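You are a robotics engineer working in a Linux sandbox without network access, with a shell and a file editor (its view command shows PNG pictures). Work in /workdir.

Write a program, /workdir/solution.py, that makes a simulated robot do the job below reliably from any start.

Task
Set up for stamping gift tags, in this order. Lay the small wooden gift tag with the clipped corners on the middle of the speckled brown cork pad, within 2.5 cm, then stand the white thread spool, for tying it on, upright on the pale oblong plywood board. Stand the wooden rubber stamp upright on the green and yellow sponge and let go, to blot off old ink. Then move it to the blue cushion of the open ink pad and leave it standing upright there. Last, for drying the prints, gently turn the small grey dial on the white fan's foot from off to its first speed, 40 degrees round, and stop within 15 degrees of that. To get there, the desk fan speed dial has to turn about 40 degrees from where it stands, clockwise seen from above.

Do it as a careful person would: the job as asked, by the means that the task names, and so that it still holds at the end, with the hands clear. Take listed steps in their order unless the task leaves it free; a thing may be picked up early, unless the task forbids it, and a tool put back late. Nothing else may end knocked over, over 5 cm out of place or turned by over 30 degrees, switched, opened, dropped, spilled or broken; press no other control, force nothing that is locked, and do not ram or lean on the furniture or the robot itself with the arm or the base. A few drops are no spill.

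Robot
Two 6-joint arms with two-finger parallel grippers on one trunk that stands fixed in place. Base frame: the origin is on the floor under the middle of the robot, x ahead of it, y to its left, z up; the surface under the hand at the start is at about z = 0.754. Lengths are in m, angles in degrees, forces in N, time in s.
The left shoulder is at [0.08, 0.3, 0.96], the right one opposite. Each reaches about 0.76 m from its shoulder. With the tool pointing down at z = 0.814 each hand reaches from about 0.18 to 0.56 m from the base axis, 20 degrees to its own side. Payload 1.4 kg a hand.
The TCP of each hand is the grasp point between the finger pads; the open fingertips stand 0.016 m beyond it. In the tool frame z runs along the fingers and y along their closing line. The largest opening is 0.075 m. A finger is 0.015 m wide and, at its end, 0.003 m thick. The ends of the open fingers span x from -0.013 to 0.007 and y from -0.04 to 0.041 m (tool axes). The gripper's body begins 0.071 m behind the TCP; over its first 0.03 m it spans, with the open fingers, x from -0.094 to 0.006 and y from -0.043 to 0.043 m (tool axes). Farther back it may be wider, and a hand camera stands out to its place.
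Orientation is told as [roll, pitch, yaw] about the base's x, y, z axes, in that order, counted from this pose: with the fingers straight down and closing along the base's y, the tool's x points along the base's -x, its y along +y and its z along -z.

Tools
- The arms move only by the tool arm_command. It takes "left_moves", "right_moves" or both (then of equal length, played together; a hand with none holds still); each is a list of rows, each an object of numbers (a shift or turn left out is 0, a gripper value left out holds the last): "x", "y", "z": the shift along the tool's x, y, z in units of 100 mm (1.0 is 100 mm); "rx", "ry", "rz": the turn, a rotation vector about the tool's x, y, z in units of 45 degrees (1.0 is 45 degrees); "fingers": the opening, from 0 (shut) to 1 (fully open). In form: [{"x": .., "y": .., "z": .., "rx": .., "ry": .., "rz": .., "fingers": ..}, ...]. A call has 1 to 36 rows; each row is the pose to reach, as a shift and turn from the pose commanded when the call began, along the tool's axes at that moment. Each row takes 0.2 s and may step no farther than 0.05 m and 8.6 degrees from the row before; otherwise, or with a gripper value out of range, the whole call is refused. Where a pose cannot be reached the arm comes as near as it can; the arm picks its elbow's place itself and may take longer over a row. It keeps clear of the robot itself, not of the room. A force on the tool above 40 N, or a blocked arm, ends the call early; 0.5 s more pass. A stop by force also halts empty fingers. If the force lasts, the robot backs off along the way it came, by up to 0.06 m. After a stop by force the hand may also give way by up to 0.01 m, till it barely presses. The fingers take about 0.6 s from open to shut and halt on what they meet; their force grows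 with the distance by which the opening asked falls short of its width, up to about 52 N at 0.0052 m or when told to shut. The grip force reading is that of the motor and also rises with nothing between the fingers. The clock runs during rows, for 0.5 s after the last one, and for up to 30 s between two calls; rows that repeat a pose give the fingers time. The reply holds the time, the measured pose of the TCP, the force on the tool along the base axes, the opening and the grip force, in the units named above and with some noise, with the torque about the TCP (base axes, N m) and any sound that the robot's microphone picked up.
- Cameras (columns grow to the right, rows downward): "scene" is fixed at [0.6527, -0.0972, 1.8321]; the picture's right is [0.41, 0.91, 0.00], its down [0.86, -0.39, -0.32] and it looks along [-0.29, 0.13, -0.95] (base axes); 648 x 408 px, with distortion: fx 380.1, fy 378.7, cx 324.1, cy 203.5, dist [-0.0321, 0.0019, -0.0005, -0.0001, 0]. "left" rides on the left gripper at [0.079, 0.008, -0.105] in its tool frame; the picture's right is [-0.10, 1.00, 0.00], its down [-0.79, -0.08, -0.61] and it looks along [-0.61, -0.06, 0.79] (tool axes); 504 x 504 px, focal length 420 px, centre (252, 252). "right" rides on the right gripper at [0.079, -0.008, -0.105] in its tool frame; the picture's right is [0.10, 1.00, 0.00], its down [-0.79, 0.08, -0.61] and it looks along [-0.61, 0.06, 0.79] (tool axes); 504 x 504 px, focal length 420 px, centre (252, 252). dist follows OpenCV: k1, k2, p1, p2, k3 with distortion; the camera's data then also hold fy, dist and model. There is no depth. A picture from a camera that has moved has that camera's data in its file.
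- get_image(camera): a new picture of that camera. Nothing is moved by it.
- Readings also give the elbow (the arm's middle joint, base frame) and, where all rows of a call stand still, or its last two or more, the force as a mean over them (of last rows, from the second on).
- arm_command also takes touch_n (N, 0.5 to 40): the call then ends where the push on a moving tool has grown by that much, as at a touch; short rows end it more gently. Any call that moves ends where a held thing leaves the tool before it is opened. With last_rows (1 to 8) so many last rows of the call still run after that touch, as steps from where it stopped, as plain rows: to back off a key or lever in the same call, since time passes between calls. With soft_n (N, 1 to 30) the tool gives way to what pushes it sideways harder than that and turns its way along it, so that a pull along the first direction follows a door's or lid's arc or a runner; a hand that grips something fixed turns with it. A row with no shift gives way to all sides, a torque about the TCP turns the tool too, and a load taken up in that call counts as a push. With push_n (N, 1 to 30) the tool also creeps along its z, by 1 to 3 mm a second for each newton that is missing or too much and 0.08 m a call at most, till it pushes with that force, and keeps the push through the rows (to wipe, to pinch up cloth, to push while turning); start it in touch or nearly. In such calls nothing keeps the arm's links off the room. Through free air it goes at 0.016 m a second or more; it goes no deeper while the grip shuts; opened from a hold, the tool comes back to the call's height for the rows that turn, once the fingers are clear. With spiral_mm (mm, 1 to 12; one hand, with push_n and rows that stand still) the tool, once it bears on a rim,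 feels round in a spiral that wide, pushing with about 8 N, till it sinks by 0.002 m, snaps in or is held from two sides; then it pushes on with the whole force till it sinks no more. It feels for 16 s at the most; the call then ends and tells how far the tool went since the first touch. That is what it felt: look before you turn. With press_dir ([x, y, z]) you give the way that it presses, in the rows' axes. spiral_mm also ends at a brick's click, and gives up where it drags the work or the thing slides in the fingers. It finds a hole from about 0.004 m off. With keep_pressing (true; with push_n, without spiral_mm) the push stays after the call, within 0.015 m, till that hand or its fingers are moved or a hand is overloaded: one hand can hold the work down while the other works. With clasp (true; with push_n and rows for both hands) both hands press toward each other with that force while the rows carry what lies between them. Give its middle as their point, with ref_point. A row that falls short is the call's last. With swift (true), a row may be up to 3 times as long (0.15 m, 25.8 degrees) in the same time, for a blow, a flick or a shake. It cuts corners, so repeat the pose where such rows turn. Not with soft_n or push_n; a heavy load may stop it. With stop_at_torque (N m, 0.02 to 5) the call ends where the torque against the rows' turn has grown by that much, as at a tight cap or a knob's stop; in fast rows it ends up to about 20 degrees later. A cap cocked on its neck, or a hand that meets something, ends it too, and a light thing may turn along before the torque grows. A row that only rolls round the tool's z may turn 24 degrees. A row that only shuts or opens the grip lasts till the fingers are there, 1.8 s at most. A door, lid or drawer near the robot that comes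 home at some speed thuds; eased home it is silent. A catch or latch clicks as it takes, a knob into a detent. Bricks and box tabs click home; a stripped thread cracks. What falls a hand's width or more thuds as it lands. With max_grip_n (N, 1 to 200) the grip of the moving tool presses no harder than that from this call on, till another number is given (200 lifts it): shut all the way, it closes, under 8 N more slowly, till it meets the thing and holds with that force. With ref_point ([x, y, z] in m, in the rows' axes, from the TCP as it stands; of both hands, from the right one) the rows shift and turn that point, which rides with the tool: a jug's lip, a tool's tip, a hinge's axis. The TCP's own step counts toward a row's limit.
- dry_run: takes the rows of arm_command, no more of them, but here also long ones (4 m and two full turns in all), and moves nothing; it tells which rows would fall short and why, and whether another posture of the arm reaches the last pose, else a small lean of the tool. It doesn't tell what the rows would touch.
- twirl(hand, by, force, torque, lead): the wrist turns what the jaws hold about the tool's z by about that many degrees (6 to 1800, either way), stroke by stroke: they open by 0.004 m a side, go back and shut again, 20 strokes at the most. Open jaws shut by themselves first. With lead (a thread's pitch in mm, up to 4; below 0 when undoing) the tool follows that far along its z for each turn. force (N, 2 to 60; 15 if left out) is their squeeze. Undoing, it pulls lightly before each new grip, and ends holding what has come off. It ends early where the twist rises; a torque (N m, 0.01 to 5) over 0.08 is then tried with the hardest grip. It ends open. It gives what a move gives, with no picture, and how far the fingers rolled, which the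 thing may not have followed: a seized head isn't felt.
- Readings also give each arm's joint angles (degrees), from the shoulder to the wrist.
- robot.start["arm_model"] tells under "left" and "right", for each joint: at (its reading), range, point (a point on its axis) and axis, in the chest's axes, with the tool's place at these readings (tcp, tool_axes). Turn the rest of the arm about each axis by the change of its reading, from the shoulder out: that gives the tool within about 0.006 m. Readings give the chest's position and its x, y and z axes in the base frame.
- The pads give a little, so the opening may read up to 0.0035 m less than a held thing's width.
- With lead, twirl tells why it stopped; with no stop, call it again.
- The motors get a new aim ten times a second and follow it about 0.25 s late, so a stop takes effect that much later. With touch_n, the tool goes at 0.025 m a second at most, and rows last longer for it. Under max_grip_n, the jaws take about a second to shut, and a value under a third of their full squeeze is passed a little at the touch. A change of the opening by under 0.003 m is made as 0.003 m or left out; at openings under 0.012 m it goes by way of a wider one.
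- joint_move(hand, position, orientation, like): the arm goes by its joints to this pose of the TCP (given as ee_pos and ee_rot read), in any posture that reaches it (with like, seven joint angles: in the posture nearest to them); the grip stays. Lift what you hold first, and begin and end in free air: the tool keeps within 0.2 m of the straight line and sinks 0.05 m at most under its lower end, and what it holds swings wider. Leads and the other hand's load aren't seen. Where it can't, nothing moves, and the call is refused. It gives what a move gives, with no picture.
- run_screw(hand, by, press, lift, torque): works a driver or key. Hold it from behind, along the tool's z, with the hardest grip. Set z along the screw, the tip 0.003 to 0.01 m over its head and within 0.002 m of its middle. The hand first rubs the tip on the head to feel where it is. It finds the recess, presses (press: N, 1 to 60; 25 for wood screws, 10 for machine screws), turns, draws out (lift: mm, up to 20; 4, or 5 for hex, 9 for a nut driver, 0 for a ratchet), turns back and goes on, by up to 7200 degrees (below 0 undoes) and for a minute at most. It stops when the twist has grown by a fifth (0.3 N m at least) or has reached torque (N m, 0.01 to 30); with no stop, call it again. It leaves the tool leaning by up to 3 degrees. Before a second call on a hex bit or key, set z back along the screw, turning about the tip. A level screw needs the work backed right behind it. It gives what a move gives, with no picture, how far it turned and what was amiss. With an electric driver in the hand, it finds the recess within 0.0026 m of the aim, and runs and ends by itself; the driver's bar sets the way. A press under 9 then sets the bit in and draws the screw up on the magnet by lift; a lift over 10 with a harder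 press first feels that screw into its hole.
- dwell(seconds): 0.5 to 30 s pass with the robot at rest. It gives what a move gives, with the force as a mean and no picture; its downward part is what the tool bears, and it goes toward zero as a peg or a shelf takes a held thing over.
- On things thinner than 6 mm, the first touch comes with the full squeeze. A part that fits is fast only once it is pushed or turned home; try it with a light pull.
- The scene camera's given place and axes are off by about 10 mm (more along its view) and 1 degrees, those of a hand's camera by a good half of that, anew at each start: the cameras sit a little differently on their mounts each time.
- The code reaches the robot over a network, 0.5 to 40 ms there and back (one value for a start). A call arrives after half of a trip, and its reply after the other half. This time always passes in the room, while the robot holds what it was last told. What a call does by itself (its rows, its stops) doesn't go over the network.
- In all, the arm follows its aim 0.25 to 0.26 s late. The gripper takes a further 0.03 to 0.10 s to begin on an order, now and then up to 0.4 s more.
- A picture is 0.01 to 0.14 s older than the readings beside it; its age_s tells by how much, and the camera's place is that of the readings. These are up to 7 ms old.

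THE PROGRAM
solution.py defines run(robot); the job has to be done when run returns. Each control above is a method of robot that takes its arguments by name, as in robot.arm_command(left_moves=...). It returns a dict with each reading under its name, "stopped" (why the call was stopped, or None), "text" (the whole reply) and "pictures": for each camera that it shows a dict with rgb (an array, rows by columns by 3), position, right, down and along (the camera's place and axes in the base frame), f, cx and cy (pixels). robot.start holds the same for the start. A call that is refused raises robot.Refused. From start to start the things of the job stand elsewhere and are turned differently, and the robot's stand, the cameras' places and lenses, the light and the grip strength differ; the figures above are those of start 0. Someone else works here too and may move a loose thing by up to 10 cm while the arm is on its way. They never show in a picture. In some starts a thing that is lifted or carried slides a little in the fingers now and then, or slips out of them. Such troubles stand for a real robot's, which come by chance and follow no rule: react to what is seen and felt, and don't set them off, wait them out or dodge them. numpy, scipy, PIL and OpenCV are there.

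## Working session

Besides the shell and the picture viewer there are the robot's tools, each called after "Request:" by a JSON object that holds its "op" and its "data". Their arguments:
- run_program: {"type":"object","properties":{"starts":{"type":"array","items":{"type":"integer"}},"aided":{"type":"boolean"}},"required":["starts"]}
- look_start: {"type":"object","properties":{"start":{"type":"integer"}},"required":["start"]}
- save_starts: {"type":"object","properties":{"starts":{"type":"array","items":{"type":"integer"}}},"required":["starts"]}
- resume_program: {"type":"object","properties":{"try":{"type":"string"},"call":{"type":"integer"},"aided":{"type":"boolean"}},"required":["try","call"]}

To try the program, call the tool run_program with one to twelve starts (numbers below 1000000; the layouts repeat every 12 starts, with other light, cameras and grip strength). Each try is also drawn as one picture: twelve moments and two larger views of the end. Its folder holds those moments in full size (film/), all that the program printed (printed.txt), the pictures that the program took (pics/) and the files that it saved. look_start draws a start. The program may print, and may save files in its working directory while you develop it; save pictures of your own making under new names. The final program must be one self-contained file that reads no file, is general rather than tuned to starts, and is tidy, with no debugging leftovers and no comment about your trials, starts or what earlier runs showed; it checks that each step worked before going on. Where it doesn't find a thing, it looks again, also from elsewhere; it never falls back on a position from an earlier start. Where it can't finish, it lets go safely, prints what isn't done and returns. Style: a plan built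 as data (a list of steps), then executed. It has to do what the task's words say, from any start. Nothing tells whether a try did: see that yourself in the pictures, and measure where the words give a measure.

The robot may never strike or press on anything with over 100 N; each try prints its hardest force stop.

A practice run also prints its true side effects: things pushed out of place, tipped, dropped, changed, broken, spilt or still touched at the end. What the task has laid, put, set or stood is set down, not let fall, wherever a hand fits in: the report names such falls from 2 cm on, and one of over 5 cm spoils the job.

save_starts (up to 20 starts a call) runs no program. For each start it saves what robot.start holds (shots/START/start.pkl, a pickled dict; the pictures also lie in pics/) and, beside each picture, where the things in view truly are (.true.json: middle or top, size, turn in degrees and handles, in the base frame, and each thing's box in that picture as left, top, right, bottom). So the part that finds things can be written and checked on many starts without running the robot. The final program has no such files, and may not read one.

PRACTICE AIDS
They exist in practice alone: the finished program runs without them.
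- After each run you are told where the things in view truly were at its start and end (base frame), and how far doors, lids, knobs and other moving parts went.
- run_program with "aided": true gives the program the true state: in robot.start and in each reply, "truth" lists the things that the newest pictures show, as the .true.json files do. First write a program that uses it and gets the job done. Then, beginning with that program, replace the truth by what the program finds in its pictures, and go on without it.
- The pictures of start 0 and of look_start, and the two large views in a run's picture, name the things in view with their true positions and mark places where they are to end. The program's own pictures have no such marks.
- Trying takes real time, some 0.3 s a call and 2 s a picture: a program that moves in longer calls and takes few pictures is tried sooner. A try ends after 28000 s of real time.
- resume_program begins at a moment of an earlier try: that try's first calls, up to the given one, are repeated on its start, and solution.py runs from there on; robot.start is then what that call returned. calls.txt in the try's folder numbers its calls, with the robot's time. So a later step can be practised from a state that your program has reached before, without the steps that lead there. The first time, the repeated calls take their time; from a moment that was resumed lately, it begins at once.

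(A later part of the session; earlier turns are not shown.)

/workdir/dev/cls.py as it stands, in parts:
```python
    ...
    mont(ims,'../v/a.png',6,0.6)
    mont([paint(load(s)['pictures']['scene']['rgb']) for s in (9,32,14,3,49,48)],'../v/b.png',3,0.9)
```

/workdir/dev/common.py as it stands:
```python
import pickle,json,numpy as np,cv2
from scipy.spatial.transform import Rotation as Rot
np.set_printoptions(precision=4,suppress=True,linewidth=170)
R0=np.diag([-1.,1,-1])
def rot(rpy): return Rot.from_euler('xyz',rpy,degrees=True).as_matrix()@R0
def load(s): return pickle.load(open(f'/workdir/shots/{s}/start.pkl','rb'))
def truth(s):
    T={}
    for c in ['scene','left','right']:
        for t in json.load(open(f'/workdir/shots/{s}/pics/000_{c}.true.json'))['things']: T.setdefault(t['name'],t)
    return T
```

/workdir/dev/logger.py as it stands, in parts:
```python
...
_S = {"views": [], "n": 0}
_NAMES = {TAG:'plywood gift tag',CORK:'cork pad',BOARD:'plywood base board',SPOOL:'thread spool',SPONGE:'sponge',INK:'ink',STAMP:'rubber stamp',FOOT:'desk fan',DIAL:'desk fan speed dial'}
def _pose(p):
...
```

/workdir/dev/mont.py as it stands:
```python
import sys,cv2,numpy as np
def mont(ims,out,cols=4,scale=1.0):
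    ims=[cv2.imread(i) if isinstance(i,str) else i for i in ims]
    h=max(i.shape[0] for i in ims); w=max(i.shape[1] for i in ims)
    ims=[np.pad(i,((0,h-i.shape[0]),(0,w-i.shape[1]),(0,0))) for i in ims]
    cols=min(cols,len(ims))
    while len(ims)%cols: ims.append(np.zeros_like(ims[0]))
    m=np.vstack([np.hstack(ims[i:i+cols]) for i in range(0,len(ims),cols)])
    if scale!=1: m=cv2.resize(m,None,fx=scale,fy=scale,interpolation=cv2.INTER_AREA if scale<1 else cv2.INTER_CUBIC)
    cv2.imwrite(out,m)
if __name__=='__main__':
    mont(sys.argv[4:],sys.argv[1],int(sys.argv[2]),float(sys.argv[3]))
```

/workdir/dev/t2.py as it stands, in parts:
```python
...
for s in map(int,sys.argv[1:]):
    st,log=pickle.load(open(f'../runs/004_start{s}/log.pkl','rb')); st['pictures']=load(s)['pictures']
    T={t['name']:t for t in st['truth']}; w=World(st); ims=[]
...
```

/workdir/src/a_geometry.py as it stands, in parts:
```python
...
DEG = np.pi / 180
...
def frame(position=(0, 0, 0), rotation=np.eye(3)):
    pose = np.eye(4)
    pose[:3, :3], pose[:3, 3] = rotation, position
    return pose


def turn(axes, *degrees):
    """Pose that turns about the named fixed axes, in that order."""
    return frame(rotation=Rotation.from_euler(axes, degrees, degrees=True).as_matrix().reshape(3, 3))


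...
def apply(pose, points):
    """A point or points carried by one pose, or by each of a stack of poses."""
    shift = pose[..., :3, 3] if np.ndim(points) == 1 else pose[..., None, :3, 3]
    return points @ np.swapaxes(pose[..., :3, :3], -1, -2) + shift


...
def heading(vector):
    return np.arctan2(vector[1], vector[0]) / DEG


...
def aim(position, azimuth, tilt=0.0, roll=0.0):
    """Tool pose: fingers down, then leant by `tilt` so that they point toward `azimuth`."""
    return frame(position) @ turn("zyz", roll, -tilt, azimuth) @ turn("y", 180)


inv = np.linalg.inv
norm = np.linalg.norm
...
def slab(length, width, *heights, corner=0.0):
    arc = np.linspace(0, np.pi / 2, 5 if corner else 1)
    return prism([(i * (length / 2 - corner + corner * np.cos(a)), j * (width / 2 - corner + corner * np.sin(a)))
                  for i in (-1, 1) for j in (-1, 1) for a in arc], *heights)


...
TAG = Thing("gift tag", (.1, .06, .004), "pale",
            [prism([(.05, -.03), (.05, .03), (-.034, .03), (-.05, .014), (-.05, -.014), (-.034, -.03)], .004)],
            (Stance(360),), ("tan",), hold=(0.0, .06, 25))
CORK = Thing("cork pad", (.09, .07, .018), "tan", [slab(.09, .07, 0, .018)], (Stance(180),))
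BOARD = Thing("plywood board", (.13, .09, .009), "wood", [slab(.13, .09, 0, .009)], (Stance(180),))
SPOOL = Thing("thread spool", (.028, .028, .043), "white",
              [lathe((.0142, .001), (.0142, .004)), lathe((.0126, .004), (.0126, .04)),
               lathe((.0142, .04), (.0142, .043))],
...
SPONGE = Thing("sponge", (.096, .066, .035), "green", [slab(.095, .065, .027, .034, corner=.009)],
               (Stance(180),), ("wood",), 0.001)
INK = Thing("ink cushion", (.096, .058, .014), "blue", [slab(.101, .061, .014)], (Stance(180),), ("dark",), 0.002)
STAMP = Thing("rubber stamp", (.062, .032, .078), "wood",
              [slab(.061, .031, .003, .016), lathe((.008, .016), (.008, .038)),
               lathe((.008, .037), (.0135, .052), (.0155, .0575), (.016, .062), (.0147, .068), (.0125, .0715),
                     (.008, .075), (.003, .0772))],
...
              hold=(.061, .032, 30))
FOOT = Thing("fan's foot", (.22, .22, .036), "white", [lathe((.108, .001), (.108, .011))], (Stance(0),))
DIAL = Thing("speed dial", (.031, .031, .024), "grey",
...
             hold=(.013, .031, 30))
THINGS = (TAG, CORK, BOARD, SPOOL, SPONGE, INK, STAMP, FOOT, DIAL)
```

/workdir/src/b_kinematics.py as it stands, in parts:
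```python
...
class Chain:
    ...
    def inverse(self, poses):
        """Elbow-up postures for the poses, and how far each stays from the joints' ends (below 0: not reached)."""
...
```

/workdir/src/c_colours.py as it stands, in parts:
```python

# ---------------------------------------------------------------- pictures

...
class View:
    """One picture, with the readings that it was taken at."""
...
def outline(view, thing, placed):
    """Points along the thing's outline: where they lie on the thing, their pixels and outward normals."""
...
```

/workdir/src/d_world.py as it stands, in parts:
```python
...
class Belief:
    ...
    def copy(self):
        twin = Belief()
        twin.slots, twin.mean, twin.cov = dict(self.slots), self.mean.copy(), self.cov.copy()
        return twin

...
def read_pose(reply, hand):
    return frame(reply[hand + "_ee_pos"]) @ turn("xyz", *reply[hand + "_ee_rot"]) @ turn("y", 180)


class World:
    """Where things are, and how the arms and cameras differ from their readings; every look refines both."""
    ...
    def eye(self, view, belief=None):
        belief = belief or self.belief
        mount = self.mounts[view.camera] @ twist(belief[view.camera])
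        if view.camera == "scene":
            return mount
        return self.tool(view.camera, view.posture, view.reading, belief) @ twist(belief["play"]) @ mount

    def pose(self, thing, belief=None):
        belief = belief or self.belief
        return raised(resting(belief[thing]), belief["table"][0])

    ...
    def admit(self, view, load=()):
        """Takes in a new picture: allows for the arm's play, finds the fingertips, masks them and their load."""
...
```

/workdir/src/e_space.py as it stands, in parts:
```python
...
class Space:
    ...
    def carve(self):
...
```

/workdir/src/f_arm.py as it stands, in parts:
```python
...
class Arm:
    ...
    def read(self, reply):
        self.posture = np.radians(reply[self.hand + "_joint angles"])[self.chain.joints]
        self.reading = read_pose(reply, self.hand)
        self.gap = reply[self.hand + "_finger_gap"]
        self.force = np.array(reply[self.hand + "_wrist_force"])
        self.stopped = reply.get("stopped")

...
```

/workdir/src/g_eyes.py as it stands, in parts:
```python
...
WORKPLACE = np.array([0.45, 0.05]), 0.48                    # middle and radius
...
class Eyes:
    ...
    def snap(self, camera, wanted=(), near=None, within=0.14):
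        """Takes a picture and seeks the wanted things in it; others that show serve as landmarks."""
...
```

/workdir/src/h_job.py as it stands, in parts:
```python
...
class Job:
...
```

```bash
cd /workdir; cat runs/010_start0/trace.txt
```

```text
[3 6s] scene   tag*:15,-0 pad*:13,5 board*:20,6 spool*:11,2 sponge*:12,-5 cushion*:21,1 stamp*:8,-7
[5 6s] right (0.363,-0.190,0.977 az20 t10)  foot*:-6,49
[5 6s] choose 0.27 left put (0.420,0.276,0.794 az81 t0)
[9 6s] left (0.432,0.284,0.841 az76 t3)  pad*:11,5
[11 7s] left (0.458,0.165,0.839 az-90 t-0)  tag*:12,5
[11 7s] holds put the gift tag on the cork pad [-0.1133 -0.0545  0.0001] 0.9999999691162771 0.12220040178987175
[11 7s] choose 0.27 left put (0.418,0.281,0.793 az81 t0)
[14 7s] left (0.453,0.165,0.808 az-91 t0)  tag*:13,5
[17 7s] touch 10.9 5.0 [-2.2  0.5  0.9]
[18 7s] touch 5.9 3.6 [ 0.  -0.6  2.2]
[19 7s] touch 2.3 0.1 [ 0.6 -1.2  4.9]
[20 7s] touch 2.2 0.1 [ 2.2 -2.1  5.7]
[20 7s] take (0.455,0.165,0.775 az-91 t0) err [ 1.5 -1.5  2.1] 0.4deg f [ 2.2 -2.1  5.7] gap 0.075
[23 7s] left (0.447,0.167,0.790 az-91 t-2)  MISSED-pad
[26 8s] left (0.420,0.281,0.834 az81 t1)  MISSED-pad
[29 8s] left (0.419,0.282,0.829 az81 t1)  MISSED-pad
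[31 8s] touch 13.4 6.4 [-2.9 -0.2  0.8]
[32 8s] touch 7.0 2.7 [-2.6 -0.2  2.6]
[33 8s] touch 4.3 3.4 [-2.6 -0.7  2. ]
[34 8s] touch 1.0 0.3 [-2.9 -0.4  4.2]
[35 8s] touch 0.6 0.2 [-4.   0.   6.7]
[35 8s] put (0.419,0.282,0.795 az81 t1) err [0.2 0.2 0.4] 0.1deg f [-4.   0.   6.7] gap 0.059
[39 9s] left (0.422,0.282,0.859 az78 t0)  tag*:16,9 pad:15,10
[39 9s] holds put the gift tag on the cork pad [-0.0001 -0.0015  0.0187] 0.9999933526554043 0.005362114563381114
put the gift tag on the cork pad True
[39 9s] choose 1.1 left put (0.654,0.380,0.791 az24 t35)
[43 10s] left (0.617,0.312,0.831 az58 t40)  board*:17,11
[46 10s] left (0.282,0.241,0.843 az-111 t20)  spool*:10,1
[46 10s] holds put the thread spool on the plywood board [-0.2571  0.3208 -0.0004] 0.9999689158151595 0.292922703428143
[46 11s] choose 0.64 left put (0.650,0.383,0.789 az25 t30)
[49 11s] left (0.277,0.222,0.814 az-110 t30)  spool*:11,1
[51 12s] take (0.279,0.221,0.780 az-110 t31) err [-0.8  0.  -1.6] 0.2deg f [-0.2 -0.1  1.1] gap 0.075
[54 12s] left (0.273,0.222,0.810 az-110 t31)  MISSED-board
[57 12s] left (0.621,0.325,0.819 az25 t30)  board*:17,12
[62 12s] left (0.651,0.385,0.819 az25 t30)  board*:18,13
[65 13s] touch 11.0 7.3 [6.3 1.6 0.8]
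[66 13s] touch 3.7 5.4 [-1.3  0.6 -0.2]
[67 13s] touch -1.7 0.6 [0.4 0.8 1. ]
[68 13s] touch -2.4 -0.0 [ 3.4 -0.8  2.7]
[68 13s] put (0.653,0.385,0.787 az25 t30) err [ 2.2  0.7 -2.3] 0.7deg f [ 3.4 -0.8  2.7] gap 0.026
[75 13s] left (0.627,0.370,0.851 az28 t30)  spool*:19,10
[75 13s] holds put the thread spool on the plywood board [ 0.0029 -0.0028  0.0083] 0.9999209611625697 -0.023045781128965437
put the thread spool on the plywood board True
[75 15s] choose 3.2 right put (0.290,-0.116,0.853 az-23 t0)
[79 16s] right (0.309,-0.126,0.861 az-29 t1)  sponge*:9,-6 stamp:7,-7
[81 16s] right (0.279,-0.212,0.862 az33 t1)  sponge:10,-4 stamp*:8,-4
[81 16s] holds put the rubber stamp on the sponge [-0.0111  0.0905  0.0017] 0.9999524868355738 0.09237122323055816
[81 18s] choose 2.38 right put (0.286,-0.116,0.851 az-25 t0)
[83 18s] right (0.275,-0.212,0.855 az34 t0)  sponge:10,-4 stamp*:8,-3
[84 19s] take (0.273,-0.210,0.818 az35 t0) err [ 0.1  0.5 -0.1] 0.4deg f [ 0.7 -0.1  1.5] gap 0.075
[87 19s] right (0.269,-0.211,0.847 az35 t-1)  MISSED-sponge
[90 19s] right (0.314,-0.056,0.887 az-25 t1)  sponge*:8,-4
[93 20s] right (0.282,-0.116,0.884 az-24 t0)  sponge*:8,-5
[96 20s] touch 11.7 4.4 [-0.6 -0.5  0.9]
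[97 20s] touch 7.2 5.4 [-0.1 -0.7  1.3]
[98 20s] touch 1.8 2.0 [-0.4  0.5  2.2]
[99 20s] touch -0.2 1.0 [-0.8  0.1  4.5]
[100 20s] touch -1.2 1.7 [0.3 0.1 6.4]
[101 20s] touch -2.9 1.3 [ 0.  -0.5  8.8]
[102 20s] touch -4.2 1.3 [-1.8 -2.5 11. ]
[102 20s] put (0.282,-0.117,0.849 az-24 t0) err [-3.1 -1.4 -5.5] 0.8deg f [-1.8 -2.5 11. ] gap 0.0295
[106 20s] right (0.290,-0.118,0.899 az-22 t0)  stamp*:9,-5
[106 20s] holds put the rubber stamp on the sponge [0.0089 0.0143 0.0354] 0.9998220435811922 -0.0010919028777943568
put the rubber stamp on the sponge True
[106 21s] choose 2.28 left put (0.720,0.175,0.830 az17 t55)
[111 22s] left (0.630,0.233,0.858 az-31 t40)  cushion*:17,1
[115 22s] left (0.289,-0.104,0.895 az-114 t30)  stamp*:9,-3
[115 22s] holds put the rubber stamp on the ink cushion [-0.0727  0.5333  0.0335] 0.9999592580111216 0.538626430838714
[115 23s] choose 2.51 left put (0.720,0.172,0.830 az16 t55)
[118 23s] left (0.275,-0.126,0.884 az-111 t55)  stamp*:9,-3
[119 23s] take (0.277,-0.126,0.849 az-111 t54) err [-1.9 -0.1  0.3] 0.3deg f [0.1 0.1 2.3] gap 0.0748
[122 23s] left (0.271,-0.120,0.868 az-111 t53)  MISSED-cushion
[125 24s] left (0.569,0.202,0.890 az16 t54)  cushion*:18,-1
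[130 24s] left (0.719,0.171,0.852 az16 t54)  MISSED-cushion
[134 25s] touch 10.6 6.2 [-5.9  1.8  0.9]
[135 25s] touch 4.4 -2.9 [-2.7  0.4  1.4]
[136 25s] touch 7.2 5.8 [-1.2  0.4  1. ]
[137 25s] touch 1.4 0.1 [ 1.5 -0.5  1.2]
[138 25s] touch 1.3 0.5 [-11.    3.2   0.9]
[138 25s] put (0.720,0.172,0.825 az16 t55) err [ 2.6 -0.5  0.7] 1.1deg f [-11.    3.2   0.9] gap 0.0293
[143 25s] left (0.624,0.211,0.899 az-21 t40)  cushion:15,-1 stamp*:21,-4
[143 25s] holds put the rubber stamp on the ink cushion [-0.0021 -0.0051  0.0118] 0.9999637121419455 -0.00762506499640753
put the rubber stamp on the ink cushion True
[147 26s] right (0.618,-0.173,0.902 az-11 t30)  MISSED-foot
[152 26s] right (0.624,-0.248,0.894 az18 t29)  foot*:6,-30
[153 26s] right (0.624,-0.248,0.893 az18 t29)  foot:7,-29 dial*:19,-25 a-7/0.0
[158 27s] right (0.613,-0.174,0.893 az-22 t41)  dial*:10,-28 a-6/0.0
[161 28s] right (0.630,-0.228,0.868 az8 t39)  dial*:8,-27 a-6/0.0
[161 28s] dial 0.0
[161 28s] stroke 3.006884175783425 [np.float64(4.0), np.float64(-2.666666666666667), np.float64(-9.333333333333334), np.float64(-16.0)] 64
[170 29s] at dial (0.689,-0.216,0.808 az4 t64) err [-0.4 -0.1 -1.4] 0.3deg f [-4.2 -0.7  1.8] gap 0.051
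[171 29s] shut (0.689,-0.216,0.808 az4 t64) err [-0.5 -0.2 -2. ] 0.2deg f [-2.6 -0.6 -0.1] gap 0.0306
[172 29s] swing (0.688,-0.215,0.806 az-3 t64) err [0.1 1.2 1.1] 1.4deg f [-9.  -2.8  2.2] gap 0.0306
[173 29s] swing (0.689,-0.214,0.806 az-9 t64) err [ 1.9 -1.4  4.9] 0.6deg f [-10.   -2.3   3.1] gap 0.0306
[174 29s] swing (0.689,-0.213,0.806 az-16 t64) err [3.  1.1 4.9] 1.5deg f [-8.8 -2.2  2.3] gap 0.0306
[181 29s] right (0.617,-0.206,0.879 az-3 t41)  foot*:12,-31 dial:14,-28 a16/18.7
[184 30s] right (0.602,-0.231,0.888 az8 t40)  foot:12,-30 dial*:14,-28 a16/18.7
[187 30s] right (0.607,-0.175,0.890 az-23 t40)  foot:11,-30 dial*:13,-28 a16/18.7
[187 30s] dial 21.654376159423038
[187 31s] stroke 2.6391807818318425 [np.float64(4.172811920288481), np.float64(-1.9423960265705063), np.float64(-8.057603973429494), np.float64(-14.172811920288481)] 64
[194 31s] at dial (0.696,-0.212,0.808 az4 t64) err [-0.3  0.2 -1.9] 0.5deg f [-0.2  0.3  0.8] gap 0.051
[195 31s] shut (0.696,-0.212,0.808 az4 t64) err [ 1.   0.6 -0.2] 0.4deg f [-0.5  0.2  0.4] gap 0.031
[196 31s] swing (0.697,-0.210,0.808 az-2 t64) err [-0.3  0.1  0.3] 0.8deg f [-8.8 -2.2  0.6] gap 0.0308
[197 31s] swing (0.697,-0.209,0.808 az-8 t64) err [ 0.6 -0.7  2.5] 0.7deg f [-7.8 -1.6  2.5] gap 0.0308
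[198 31s] swing (0.697,-0.208,0.808 az-14 t64) err [ 0.5 -0.9  2.8] 0.5deg f [-14.4  -5.5   4.2] gap 0.0308
[205 31s] right (0.616,-0.178,0.876 az-13 t40)  foot*:11,-32 dial:13,-29 a35/38.2
[208 32s] right (0.605,-0.247,0.889 az18 t40)  foot:10,-31 dial*:13,-28 a35/38.2
[211 33s] right (0.607,-0.173,0.893 az-22 t40)  foot:10,-31 dial*:12,-28 a35/38.2
[211 33s] dial 40.95491030017706
turn the speed dial by 40 degrees True
[213 33s] scene   tag*:17,4 MISSED-pad board*:19,4 spool*:19,6 sponge*:11,-1 cushion*:16,2 stamp*:18,0
```

View /workdir/runs/010_start0/film.png

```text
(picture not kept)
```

```bash
cd /workdir/dev; cat > core.py <<'E'
from common import *
from mont import mont
import glob,time,sys
def log(*a): pass
for f in sorted(glob.glob('/workdir/src/[a-h]_*.py')): exec(compile(open(f).read(),f,'exec'))
NAMES={TAG:'plywood gift tag',CORK:'cork pad',BOARD:'plywood base board',SPOOL:'thread spool',SPONGE:'sponge',INK:'ink',STAMP:'rubber stamp',FOOT:'desk fan',DIAL:'desk fan speed dial'}
BY={t.name:t for t in THINGS}
def tpose(T,th):
    t=T.get(NAMES[th])
    if t is None: return None
    c=t.get('centre',t.get('top')); yaw=t.get('yaw',0)
    if th is SPONGE:
        k=np.array(t['corners']); e=[k[1]-k[0],k[2]-k[1]]; yaw=heading(max(e,key=lambda v:norm(v[:2])))
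    return np.array([c[0],c[1],yaw])
def mkview(w,cam,pic,st):
    if cam=='scene': v=View(cam,pic)
    else: v=View(cam,pic,np.radians(st[cam+'_joint angles'])[w.chains[cam].joints],read_pose(st,cam),st[cam+'_finger_gap'])
    w.admit(v); return v
def overlay(w,v,things,z=1):
    im=cv2.resize(v.lens['rgb'][...,::-1],None,fx=z,fy=z,interpolation=cv2.INTER_CUBIC)
    for th in things:
        pl=inv(w.eye(v))@w.pose(th)
        if pl[2,3]<0.05: continue
        for p in outline(v,th,pl)[1]: cv2.circle(im,tuple(np.int32(np.clip((p+.5)*z-.5,-1e4,1e4))),0 if z==1 else 1,(255,255,0),-1)
    cs,_=cv2.findContours(v.hidden,cv2.RETR_LIST,cv2.CHAIN_APPROX_NONE)
    cv2.drawContours(im,[np.int32(c*z) for c in cs],-1,(0,255,0))
    return im
class Fake:
    def __init__(s,st): s.start=st
    def get_image(s,camera): return {'pictures':{camera:s.lens}}
def rundir(r): return glob.glob(f'/workdir/runs/{r}*')[0]
def replay(r,upto=10**9,restore=True,each=None):
    """Job as it was after the picture of call `upto`"""
    d=rundir(r); st,views=pickle.load(open(d+'/log.pkl','rb')); f=Fake(st); job=Job(f); w=job.world; v=None
    for e in views:
        if e['n']>upto: break
        f.lens=dict(e['lens'],rgb=cv2.imread(f"{d}/raw_{e['n']:03d}.png")[...,::-1])
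        if restore: w.belief.mean,w.belief.cov=e['before'][0].copy(),e['before'][1].copy(); w.known={BY[n] for n in e['before'][2]}
        if e['camera']!='scene':
            a=job.arms[e['camera']]; a.posture,a.reading,a.gap=e['posture'],e['reading'],e['gap']
            a.held,a.grip=(BY[e['held'][0]],e['held'][1]) if e['held'] else (None,None)
        wanted=[BY[n] for n in e['wanted']]
        v=job.eyes.snap(e['camera'],wanted,*(WORKPLACE if any(t not in w.known for t in wanted) or e['camera']=='scene' else ()))
        if each: each(job,v,e)
    return job,v,e
def heightmap(job):
    sp=job.space; sp.carve(); occ=sp.field==0
    h=(occ*np.arange(1,occ.shape[2]+1)).max(2)
    im=cv2.applyColorMap(np.uint8(h*23),cv2.COLORMAP_JET); im[h==0]=0
    im=cv2.resize(im,None,fx=6,fy=6,interpolation=cv2.INTER_NEAREST)
    for t in job.world.known:
        p=(apply(job.world.pose(t),slab(*t.size[:2],0))-sp.CORNER)[:,[1,0]]/sp.CELL*6+3
        cv2.polylines(im,[cv2.convexHull(np.int32(p))],True,(255,255,255))
    return im[:520,150:800]
E
cat > ov.sh <<'E'
#!/bin/sh
# ov.sh run cols scale n1 n2 ...
d=$(ls -d /workdir/runs/$1* | head -1); c=$2; s=$3; shift 3; f=""
for n in "$@"; do f="$f $d/ov_$(printf %03d $n).jpg"; done
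python3 /workdir/dev/mont.py /workdir/v/a.png $c $s $f
E
chmod +x ov.sh; ./ov.sh 010 4 0.7 5 26 90 93 106 118 125 130 143 147 161 211
python3 - <<'E'
from core import *
mont([heightmap(replay('010',n)[0]) for n in (5,161)],'../v/b.png',2)
E
```

```text
(no output)
```

View /workdir/v/a.png

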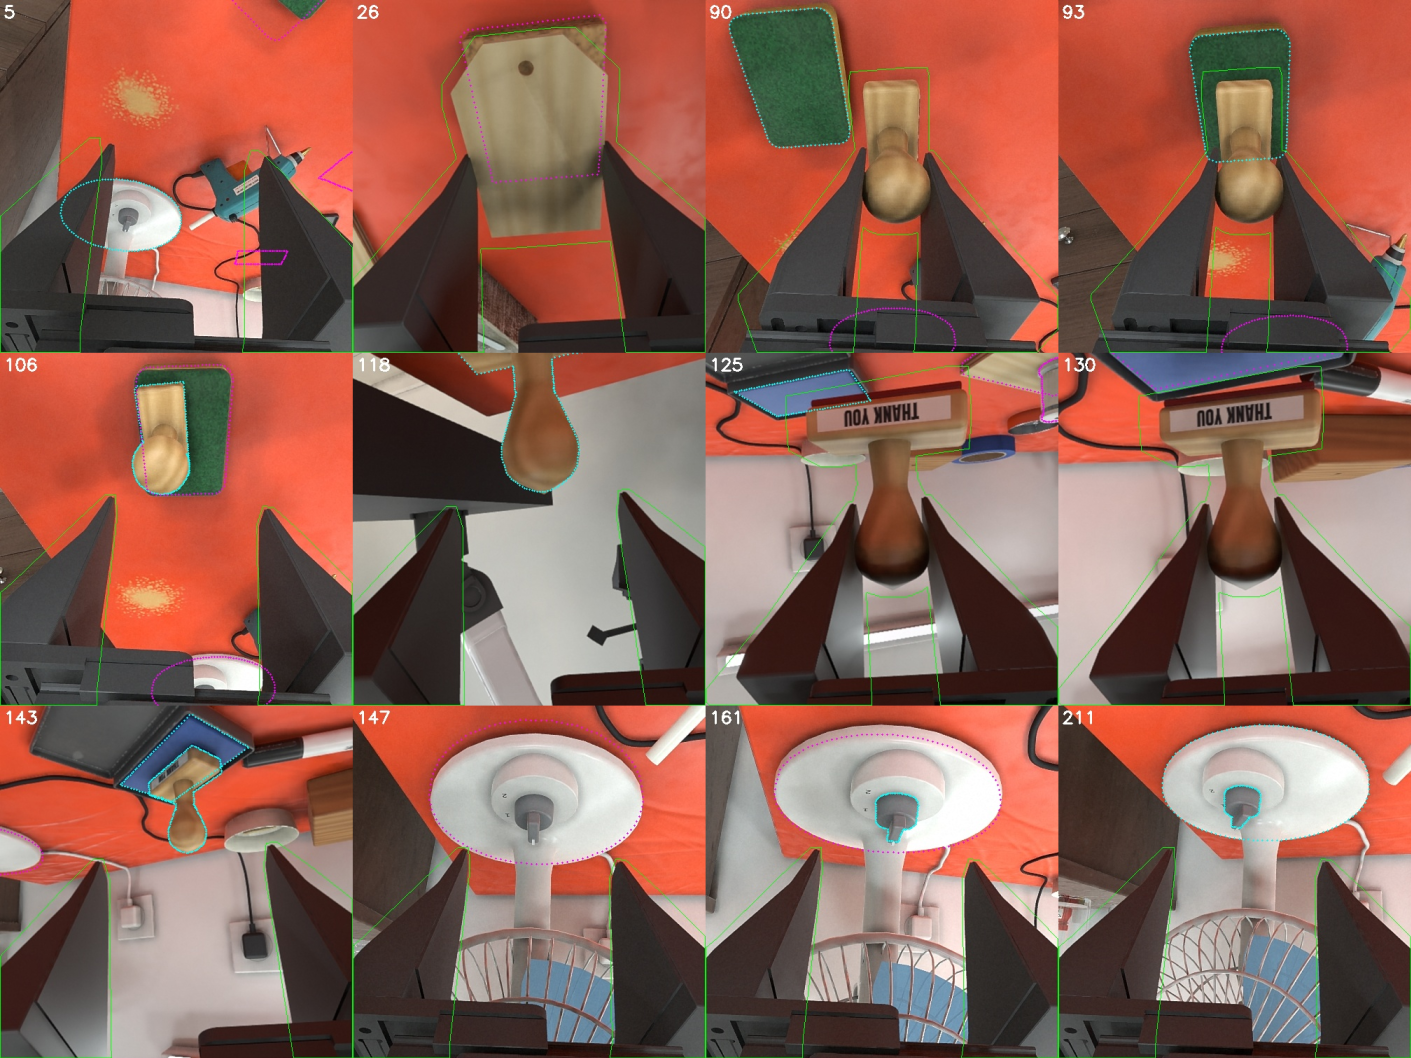

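View /workdir/v/b.png

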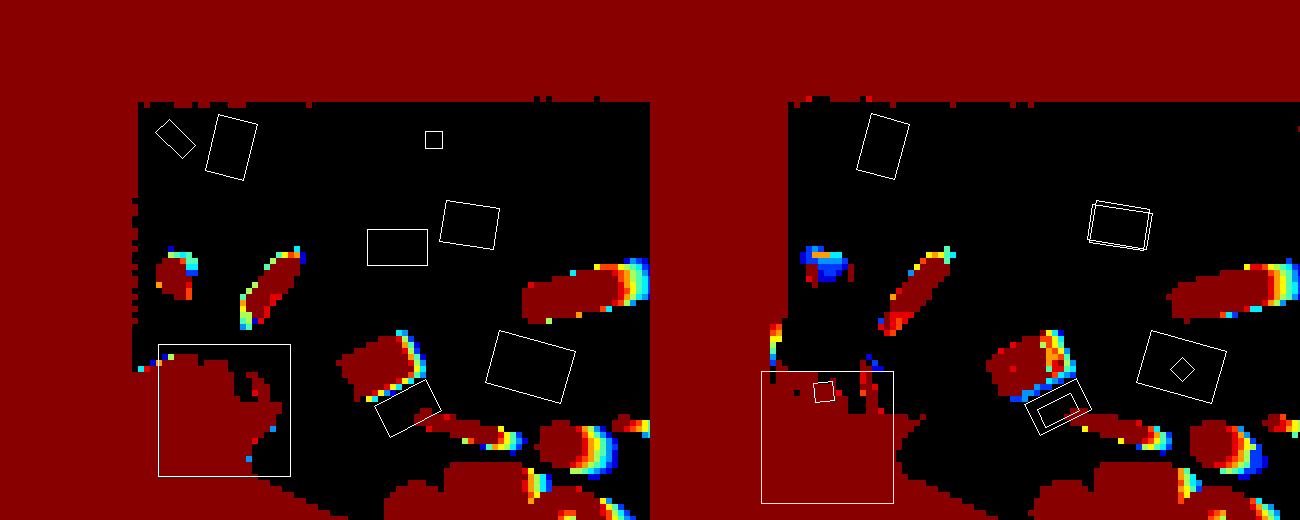

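```bash
cd /workdir/dev; python3 - <<'E'
from core import *
st=load(0); w=World(st)
c=w.chains['right']
for z in (0.93,0.96,0.99):
  for r in (0.22,0.27,0.33):
    print(z,r,[ (t,round(c.inverse(frame([*c.base[:2],z])@turn('z',40)@aim([r,0,0],0,t))[1][0])) for t in (-30,-20,-10,0,10)])
print(c.low/DEG,c.high/DEG,c.base)
E
```

```text
0.93 0.22 [(-30, 0), (-20, 8), (-10, 16), (0, 24), (10, 32)]
0.93 0.27 [(-30, -1), (-20, 3), (-10, 13), (0, 23), (10, 33)]
0.93 0.33 [(-30, -1), (-20, -1), (-10, 7), (0, 19), (10, 31)]
0.96 0.22 [(-30, -1), (-20, 1), (-10, 9), (0, 17), (10, 25)]
0.96 0.27 [(-30, -1), (-20, -1), (-10, 7), (0, 16), (10, 26)]
0.96 0.33 [(-30, -1), (-20, -1), (-10, 0), (0, 12), (10, 25)]
0.99 0.22 [(-30, -1), (-20, -1), (-10, 2), (0, 10), (10, 18)]
0.99 0.27 [(-30, -1), (-20, -1), (-10, -1), (0, 10), (10, 19)]
0.99 0.33 [(-30, -1), (-20, -1), (-10, -1), (0, 6), (10, 18)]
[-148.  -88.    2.  -88.    2. -118.] [173. 118. 175.  88. 178. 118.] [ 0.0601 -0.3     0.919 ]
```

```bash
cd /workdir && wc -l src/* dev/* && cat src/a_geometry.py src/b_kinematics.py
```

```text
     132 src/a_geometry.py
      56 src/b_kinematics.py
     146 src/c_colours.py
     293 src/d_world.py
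      93 src/e_space.py
     168 src/f_arm.py
     112 src/g_eyes.py
     317 src/h_job.py
      52 dev/bundle.py
   10434 dev/cal1.pkl
   10426 dev/cal5.pkl
    8896 dev/cal7.pkl
      15 dev/cls.py
      24 dev/col.py
      18 dev/col2.py
      11 dev/common.py
      54 dev/core.py
       9 dev/dims.pkl
      84 dev/dims.py
      19 dev/e1.py
      19 dev/e2.py
      30 dev/e3.py
      17 dev/e4.py
      93 dev/fit.py
      36 dev/lib0.py
      73 dev/logger.py
      12 dev/mont.py
      24 dev/ortho.py
       5 dev/ov.sh
    9086 dev/ov2.pkl
      17 dev/t1.py
      17 dev/t2.py
      24 dev/x0.py
      54 dev/x1.py
      21 dev/x2.py
      11 dev/z1.py
      12 dev/z2.py
   40910 total
from dataclasses import dataclass, field

import cv2
import numpy as np
from scipy import ndimage
from scipy.spatial.transform import Rotation

DEG = np.pi / 180
UP = np.array([0.0, 0.0, 1.0])


# ---------------------------------------------------------------- geometry

def frame(position=(0, 0, 0), rotation=np.eye(3)):
    pose = np.eye(4)
    pose[:3, :3], pose[:3, 3] = rotation, position
    return pose


def turn(axes, *degrees):
    """Pose that turns about the named fixed axes, in that order."""
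    return frame(rotation=Rotation.from_euler(axes, degrees, degrees=True).as_matrix().reshape(3, 3))


def twist(six):
    """Pose from a shift and a rotation vector."""
    return frame(six[:3], Rotation.from_rotvec(six[3:]).as_matrix())


def untwist(pose):
    return np.r_[pose[:3, 3], Rotation.from_matrix(pose[:3, :3]).as_rotvec()]


def apply(pose, points):
    """A point or points carried by one pose, or by each of a stack of poses."""
    shift = pose[..., :3, 3] if np.ndim(points) == 1 else pose[..., None, :3, 3]
    return points @ np.swapaxes(pose[..., :3, :3], -1, -2) + shift


def raised(pose, height):
    return frame(height * UP) @ pose


def heading(vector):
    return np.arctan2(vector[1], vector[0]) / DEG


def angle_between(poses, pose):
    """Degrees by which each of the poses is turned from another."""
    return np.arccos(np.clip(((poses[..., :3, :3] * pose[:3, :3]).sum(axis=(-1, -2)) - 1) / 2, -1, 1)) / DEG


def wrapped(angle, period=360):
    return (angle + period / 2) % period - period / 2


def aim(position, azimuth, tilt=0.0, roll=0.0):
    """Tool pose: fingers down, then leant by `tilt` so that they point toward `azimuth`."""
    return frame(position) @ turn("zyz", roll, -tilt, azimuth) @ turn("y", 180)


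inv = np.linalg.inv
norm = np.linalg.norm


# ---------------------------------------------------------------- shapes

def prism(outline, *heights):
    return np.array([[x, y, z] for x, y in outline for z in heights])


def slab(length, width, *heights, corner=0.0):
    arc = np.linspace(0, np.pi / 2, 5 if corner else 1)
    return prism([(i * (length / 2 - corner + corner * np.cos(a)), j * (width / 2 - corner + corner * np.sin(a)))
                  for i in (-1, 1) for j in (-1, 1) for a in arc], *heights)


def lathe(*profile):
    """Round body from (radius, height) pairs."""
    around = np.linspace(0, 2 * np.pi, 32, endpoint=False)
    return np.array([[r * np.cos(a), r * np.sin(a), z] for r, z in profile for a in around])


@dataclass(frozen=True)
class Stance:
    """A way in which a thing can rest."""
    period: int             # turn after which it looks the same; 0 if round
    height: float = 0.0     # of the middle of its foot over what it rests on
    lean: float = 0.0
    spin: float = 0.0


@dataclass(eq=False)
class Thing:
    """What a thing looks like. Its frame stands in the middle of its foot, x along its length."""
    name: str
    size: tuple             # length, width, height
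    colour: str
    parts: list             # convex parts that show this colour
    stances: tuple          # upright comes first
    backdrops: tuple = ()   # colours, besides the table's, that it may be seen against
    give: float = 0.0003    # how unsure its height and level are
    hold: tuple = None      # height at which the fingers take it, its width there, and their force

    def __post_init__(self):
        self.points = np.vstack(self.parts)
        self.middle = (self.points.min(axis=0) + self.points.max(axis=0)) / 2


TAG = Thing("gift tag", (.1, .06, .004), "pale",
            [prism([(.05, -.03), (.05, .03), (-.034, .03), (-.05, .014), (-.05, -.014), (-.034, -.03)], .004)],
            (Stance(360),), ("tan",), hold=(0.0, .06, 25))
CORK = Thing("cork pad", (.09, .07, .018), "tan", [slab(.09, .07, 0, .018)], (Stance(180),))
BOARD = Thing("plywood board", (.13, .09, .009), "wood", [slab(.13, .09, 0, .009)], (Stance(180),))
SPOOL = Thing("thread spool", (.028, .028, .043), "white",
              [lathe((.0142, .001), (.0142, .004)), lathe((.0126, .004), (.0126, .04)),
               lathe((.0142, .04), (.0142, .043))],
              (Stance(0), Stance(180, .014, 90)), ("wood", "green", "blue"), hold=(.026, .028, 20))
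SPONGE = Thing("sponge", (.096, .066, .035), "green", [slab(.095, .065, .027, .034, corner=.009)],
               (Stance(180),), ("wood",), 0.001)
INK = Thing("ink cushion", (.096, .058, .014), "blue", [slab(.101, .061, .014)], (Stance(180),), ("dark",), 0.002)
STAMP = Thing("rubber stamp", (.062, .032, .078), "wood",
              [slab(.061, .031, .003, .016), lathe((.008, .016), (.008, .038)),
               lathe((.008, .037), (.0135, .052), (.0155, .0575), (.016, .062), (.0147, .068), (.0125, .0715),
                     (.008, .075), (.003, .0772))],
              (Stance(180), Stance(360, .016, 90), Stance(360, .035, 110, 90)), ("green", "blue", "dark"),
              hold=(.061, .032, 30))
FOOT = Thing("fan's foot", (.22, .22, .036), "white", [lathe((.108, .001), (.108, .011))], (Stance(0),))
DIAL = Thing("speed dial", (.031, .031, .024), "grey",
             [lathe((.016, 0), (.0148, .0145)), slab(.029, .0085, .0145, .024)], (Stance(180, .035),), ("light",),
             hold=(.013, .031, 30))
THINGS = (TAG, CORK, BOARD, SPOOL, SPONGE, INK, STAMP, FOOT, DIAL)


# ---------------------------------------------------------------- kinematics

class Chain:
    """One arm's kinematics; every method takes a stack of postures (radians) or poses."""

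    def __init__(self, start, hand):
        model = start["arm_model"][hand]
        chest = frame(start["chest position"], np.array(start["chest axes"]).T)
        self.joints = [k for k, (low, high) in enumerate(model["range"]) if high > low]
        self.zero = np.array(model["at"])[self.joints] * DEG
        self.low, self.high = np.array(model["range"])[self.joints].T * DEG
        axes = np.array(model["axis"])[self.joints] @ chest[:3, :3].T
        self.axes = axes / norm(axes, axis=1, keepdims=True)
        self.points = apply(chest, np.array(model["point"])[self.joints])
        self.tool = chest @ frame(model["tcp"], Rotation.from_matrix(np.array(model["tool_axes"]).T).as_matrix())
        self.base = self.points[0]

    def links(self, q):
        """How each link is displaced from the model's posture."""
        q = np.atleast_2d(q)
        turns = Rotation.from_rotvec(((q - self.zero)[..., None] * self.axes).reshape(-1, 3)).as_matrix()
        links = np.zeros((len(q), 6, 4, 4))
        links[..., :3, :3], links[..., 3, 3] = turns.reshape(-1, 6, 3, 3), 1
        links[..., :3, 3] = self.points - np.einsum("nkij,kj->nki", links[..., :3, :3], self.points)
        for k in range(1, 6):
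            links[:, k] = links[:, k - 1] @ links[:, k]
        return links

    def forward(self, q):
        poses = self.links(q)[:, 5] @ self.tool
        return poses if np.ndim(q) == 2 else poses[0]

    def inverse(self, poses):
        """Elbow-up postures for the poses, and how far each stays from the joints' ends (below 0: not reached)."""
        poses = np.reshape(poses, (-1, 4, 4))
        wrist = apply(poses, apply(inv(self.tool), self.points[5:]))[:, 0] - self.base
        azimuth = np.arctan2(wrist[:, 1], wrist[:, 0])
        spin = np.arctan2(poses[:, 1, 1], poses[:, 0, 1]) - np.pi / 2 - azimuth
        q = np.tile(np.radians([0.0, 30, 90, 40, 90, 0]), (len(poses), 1))
        q[:, 0] = azimuth * np.sign(self.axes[0, 2])
        q[:, 5] = wrapped(spin, 2 * np.pi) * np.sign(self.axes[5, 2])
        for _ in range(25):
            links = self.links(q)
            tool = links[:, 5] @ self.tool
            axes = np.einsum("nkij,kj->nki", links[..., :3, :3], self.axes)
            points = np.einsum("nkij,kj->nki", links[..., :3, :3], self.points) + links[..., :3, 3]
            miss = np.c_[poses[:, :3, 3] - tool[:, :3, 3],
                         0.2 * Rotation.from_matrix(poses[:, :3, :3] @ np.swapaxes(tool[:, :3, :3], 1, 2)).as_rotvec()]
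            jacobian = np.concatenate([np.cross(axes, tool[:, None, :3, 3] - points), 0.2 * axes], axis=2)
            step = np.linalg.solve(jacobian @ np.swapaxes(jacobian, 1, 2) + 1e-5 * np.eye(6),
                                   jacobian @ miss[..., None])[..., 0]
            q = np.clip(q + step / np.maximum(1, np.abs(step).max(axis=1, keepdims=True) / 0.4), self.low, self.high)
        room = np.minimum(q - self.low, self.high - q).min(axis=1) / DEG
        return q, np.where(norm(miss, axis=1) < 3e-4, room, -1.0)
```

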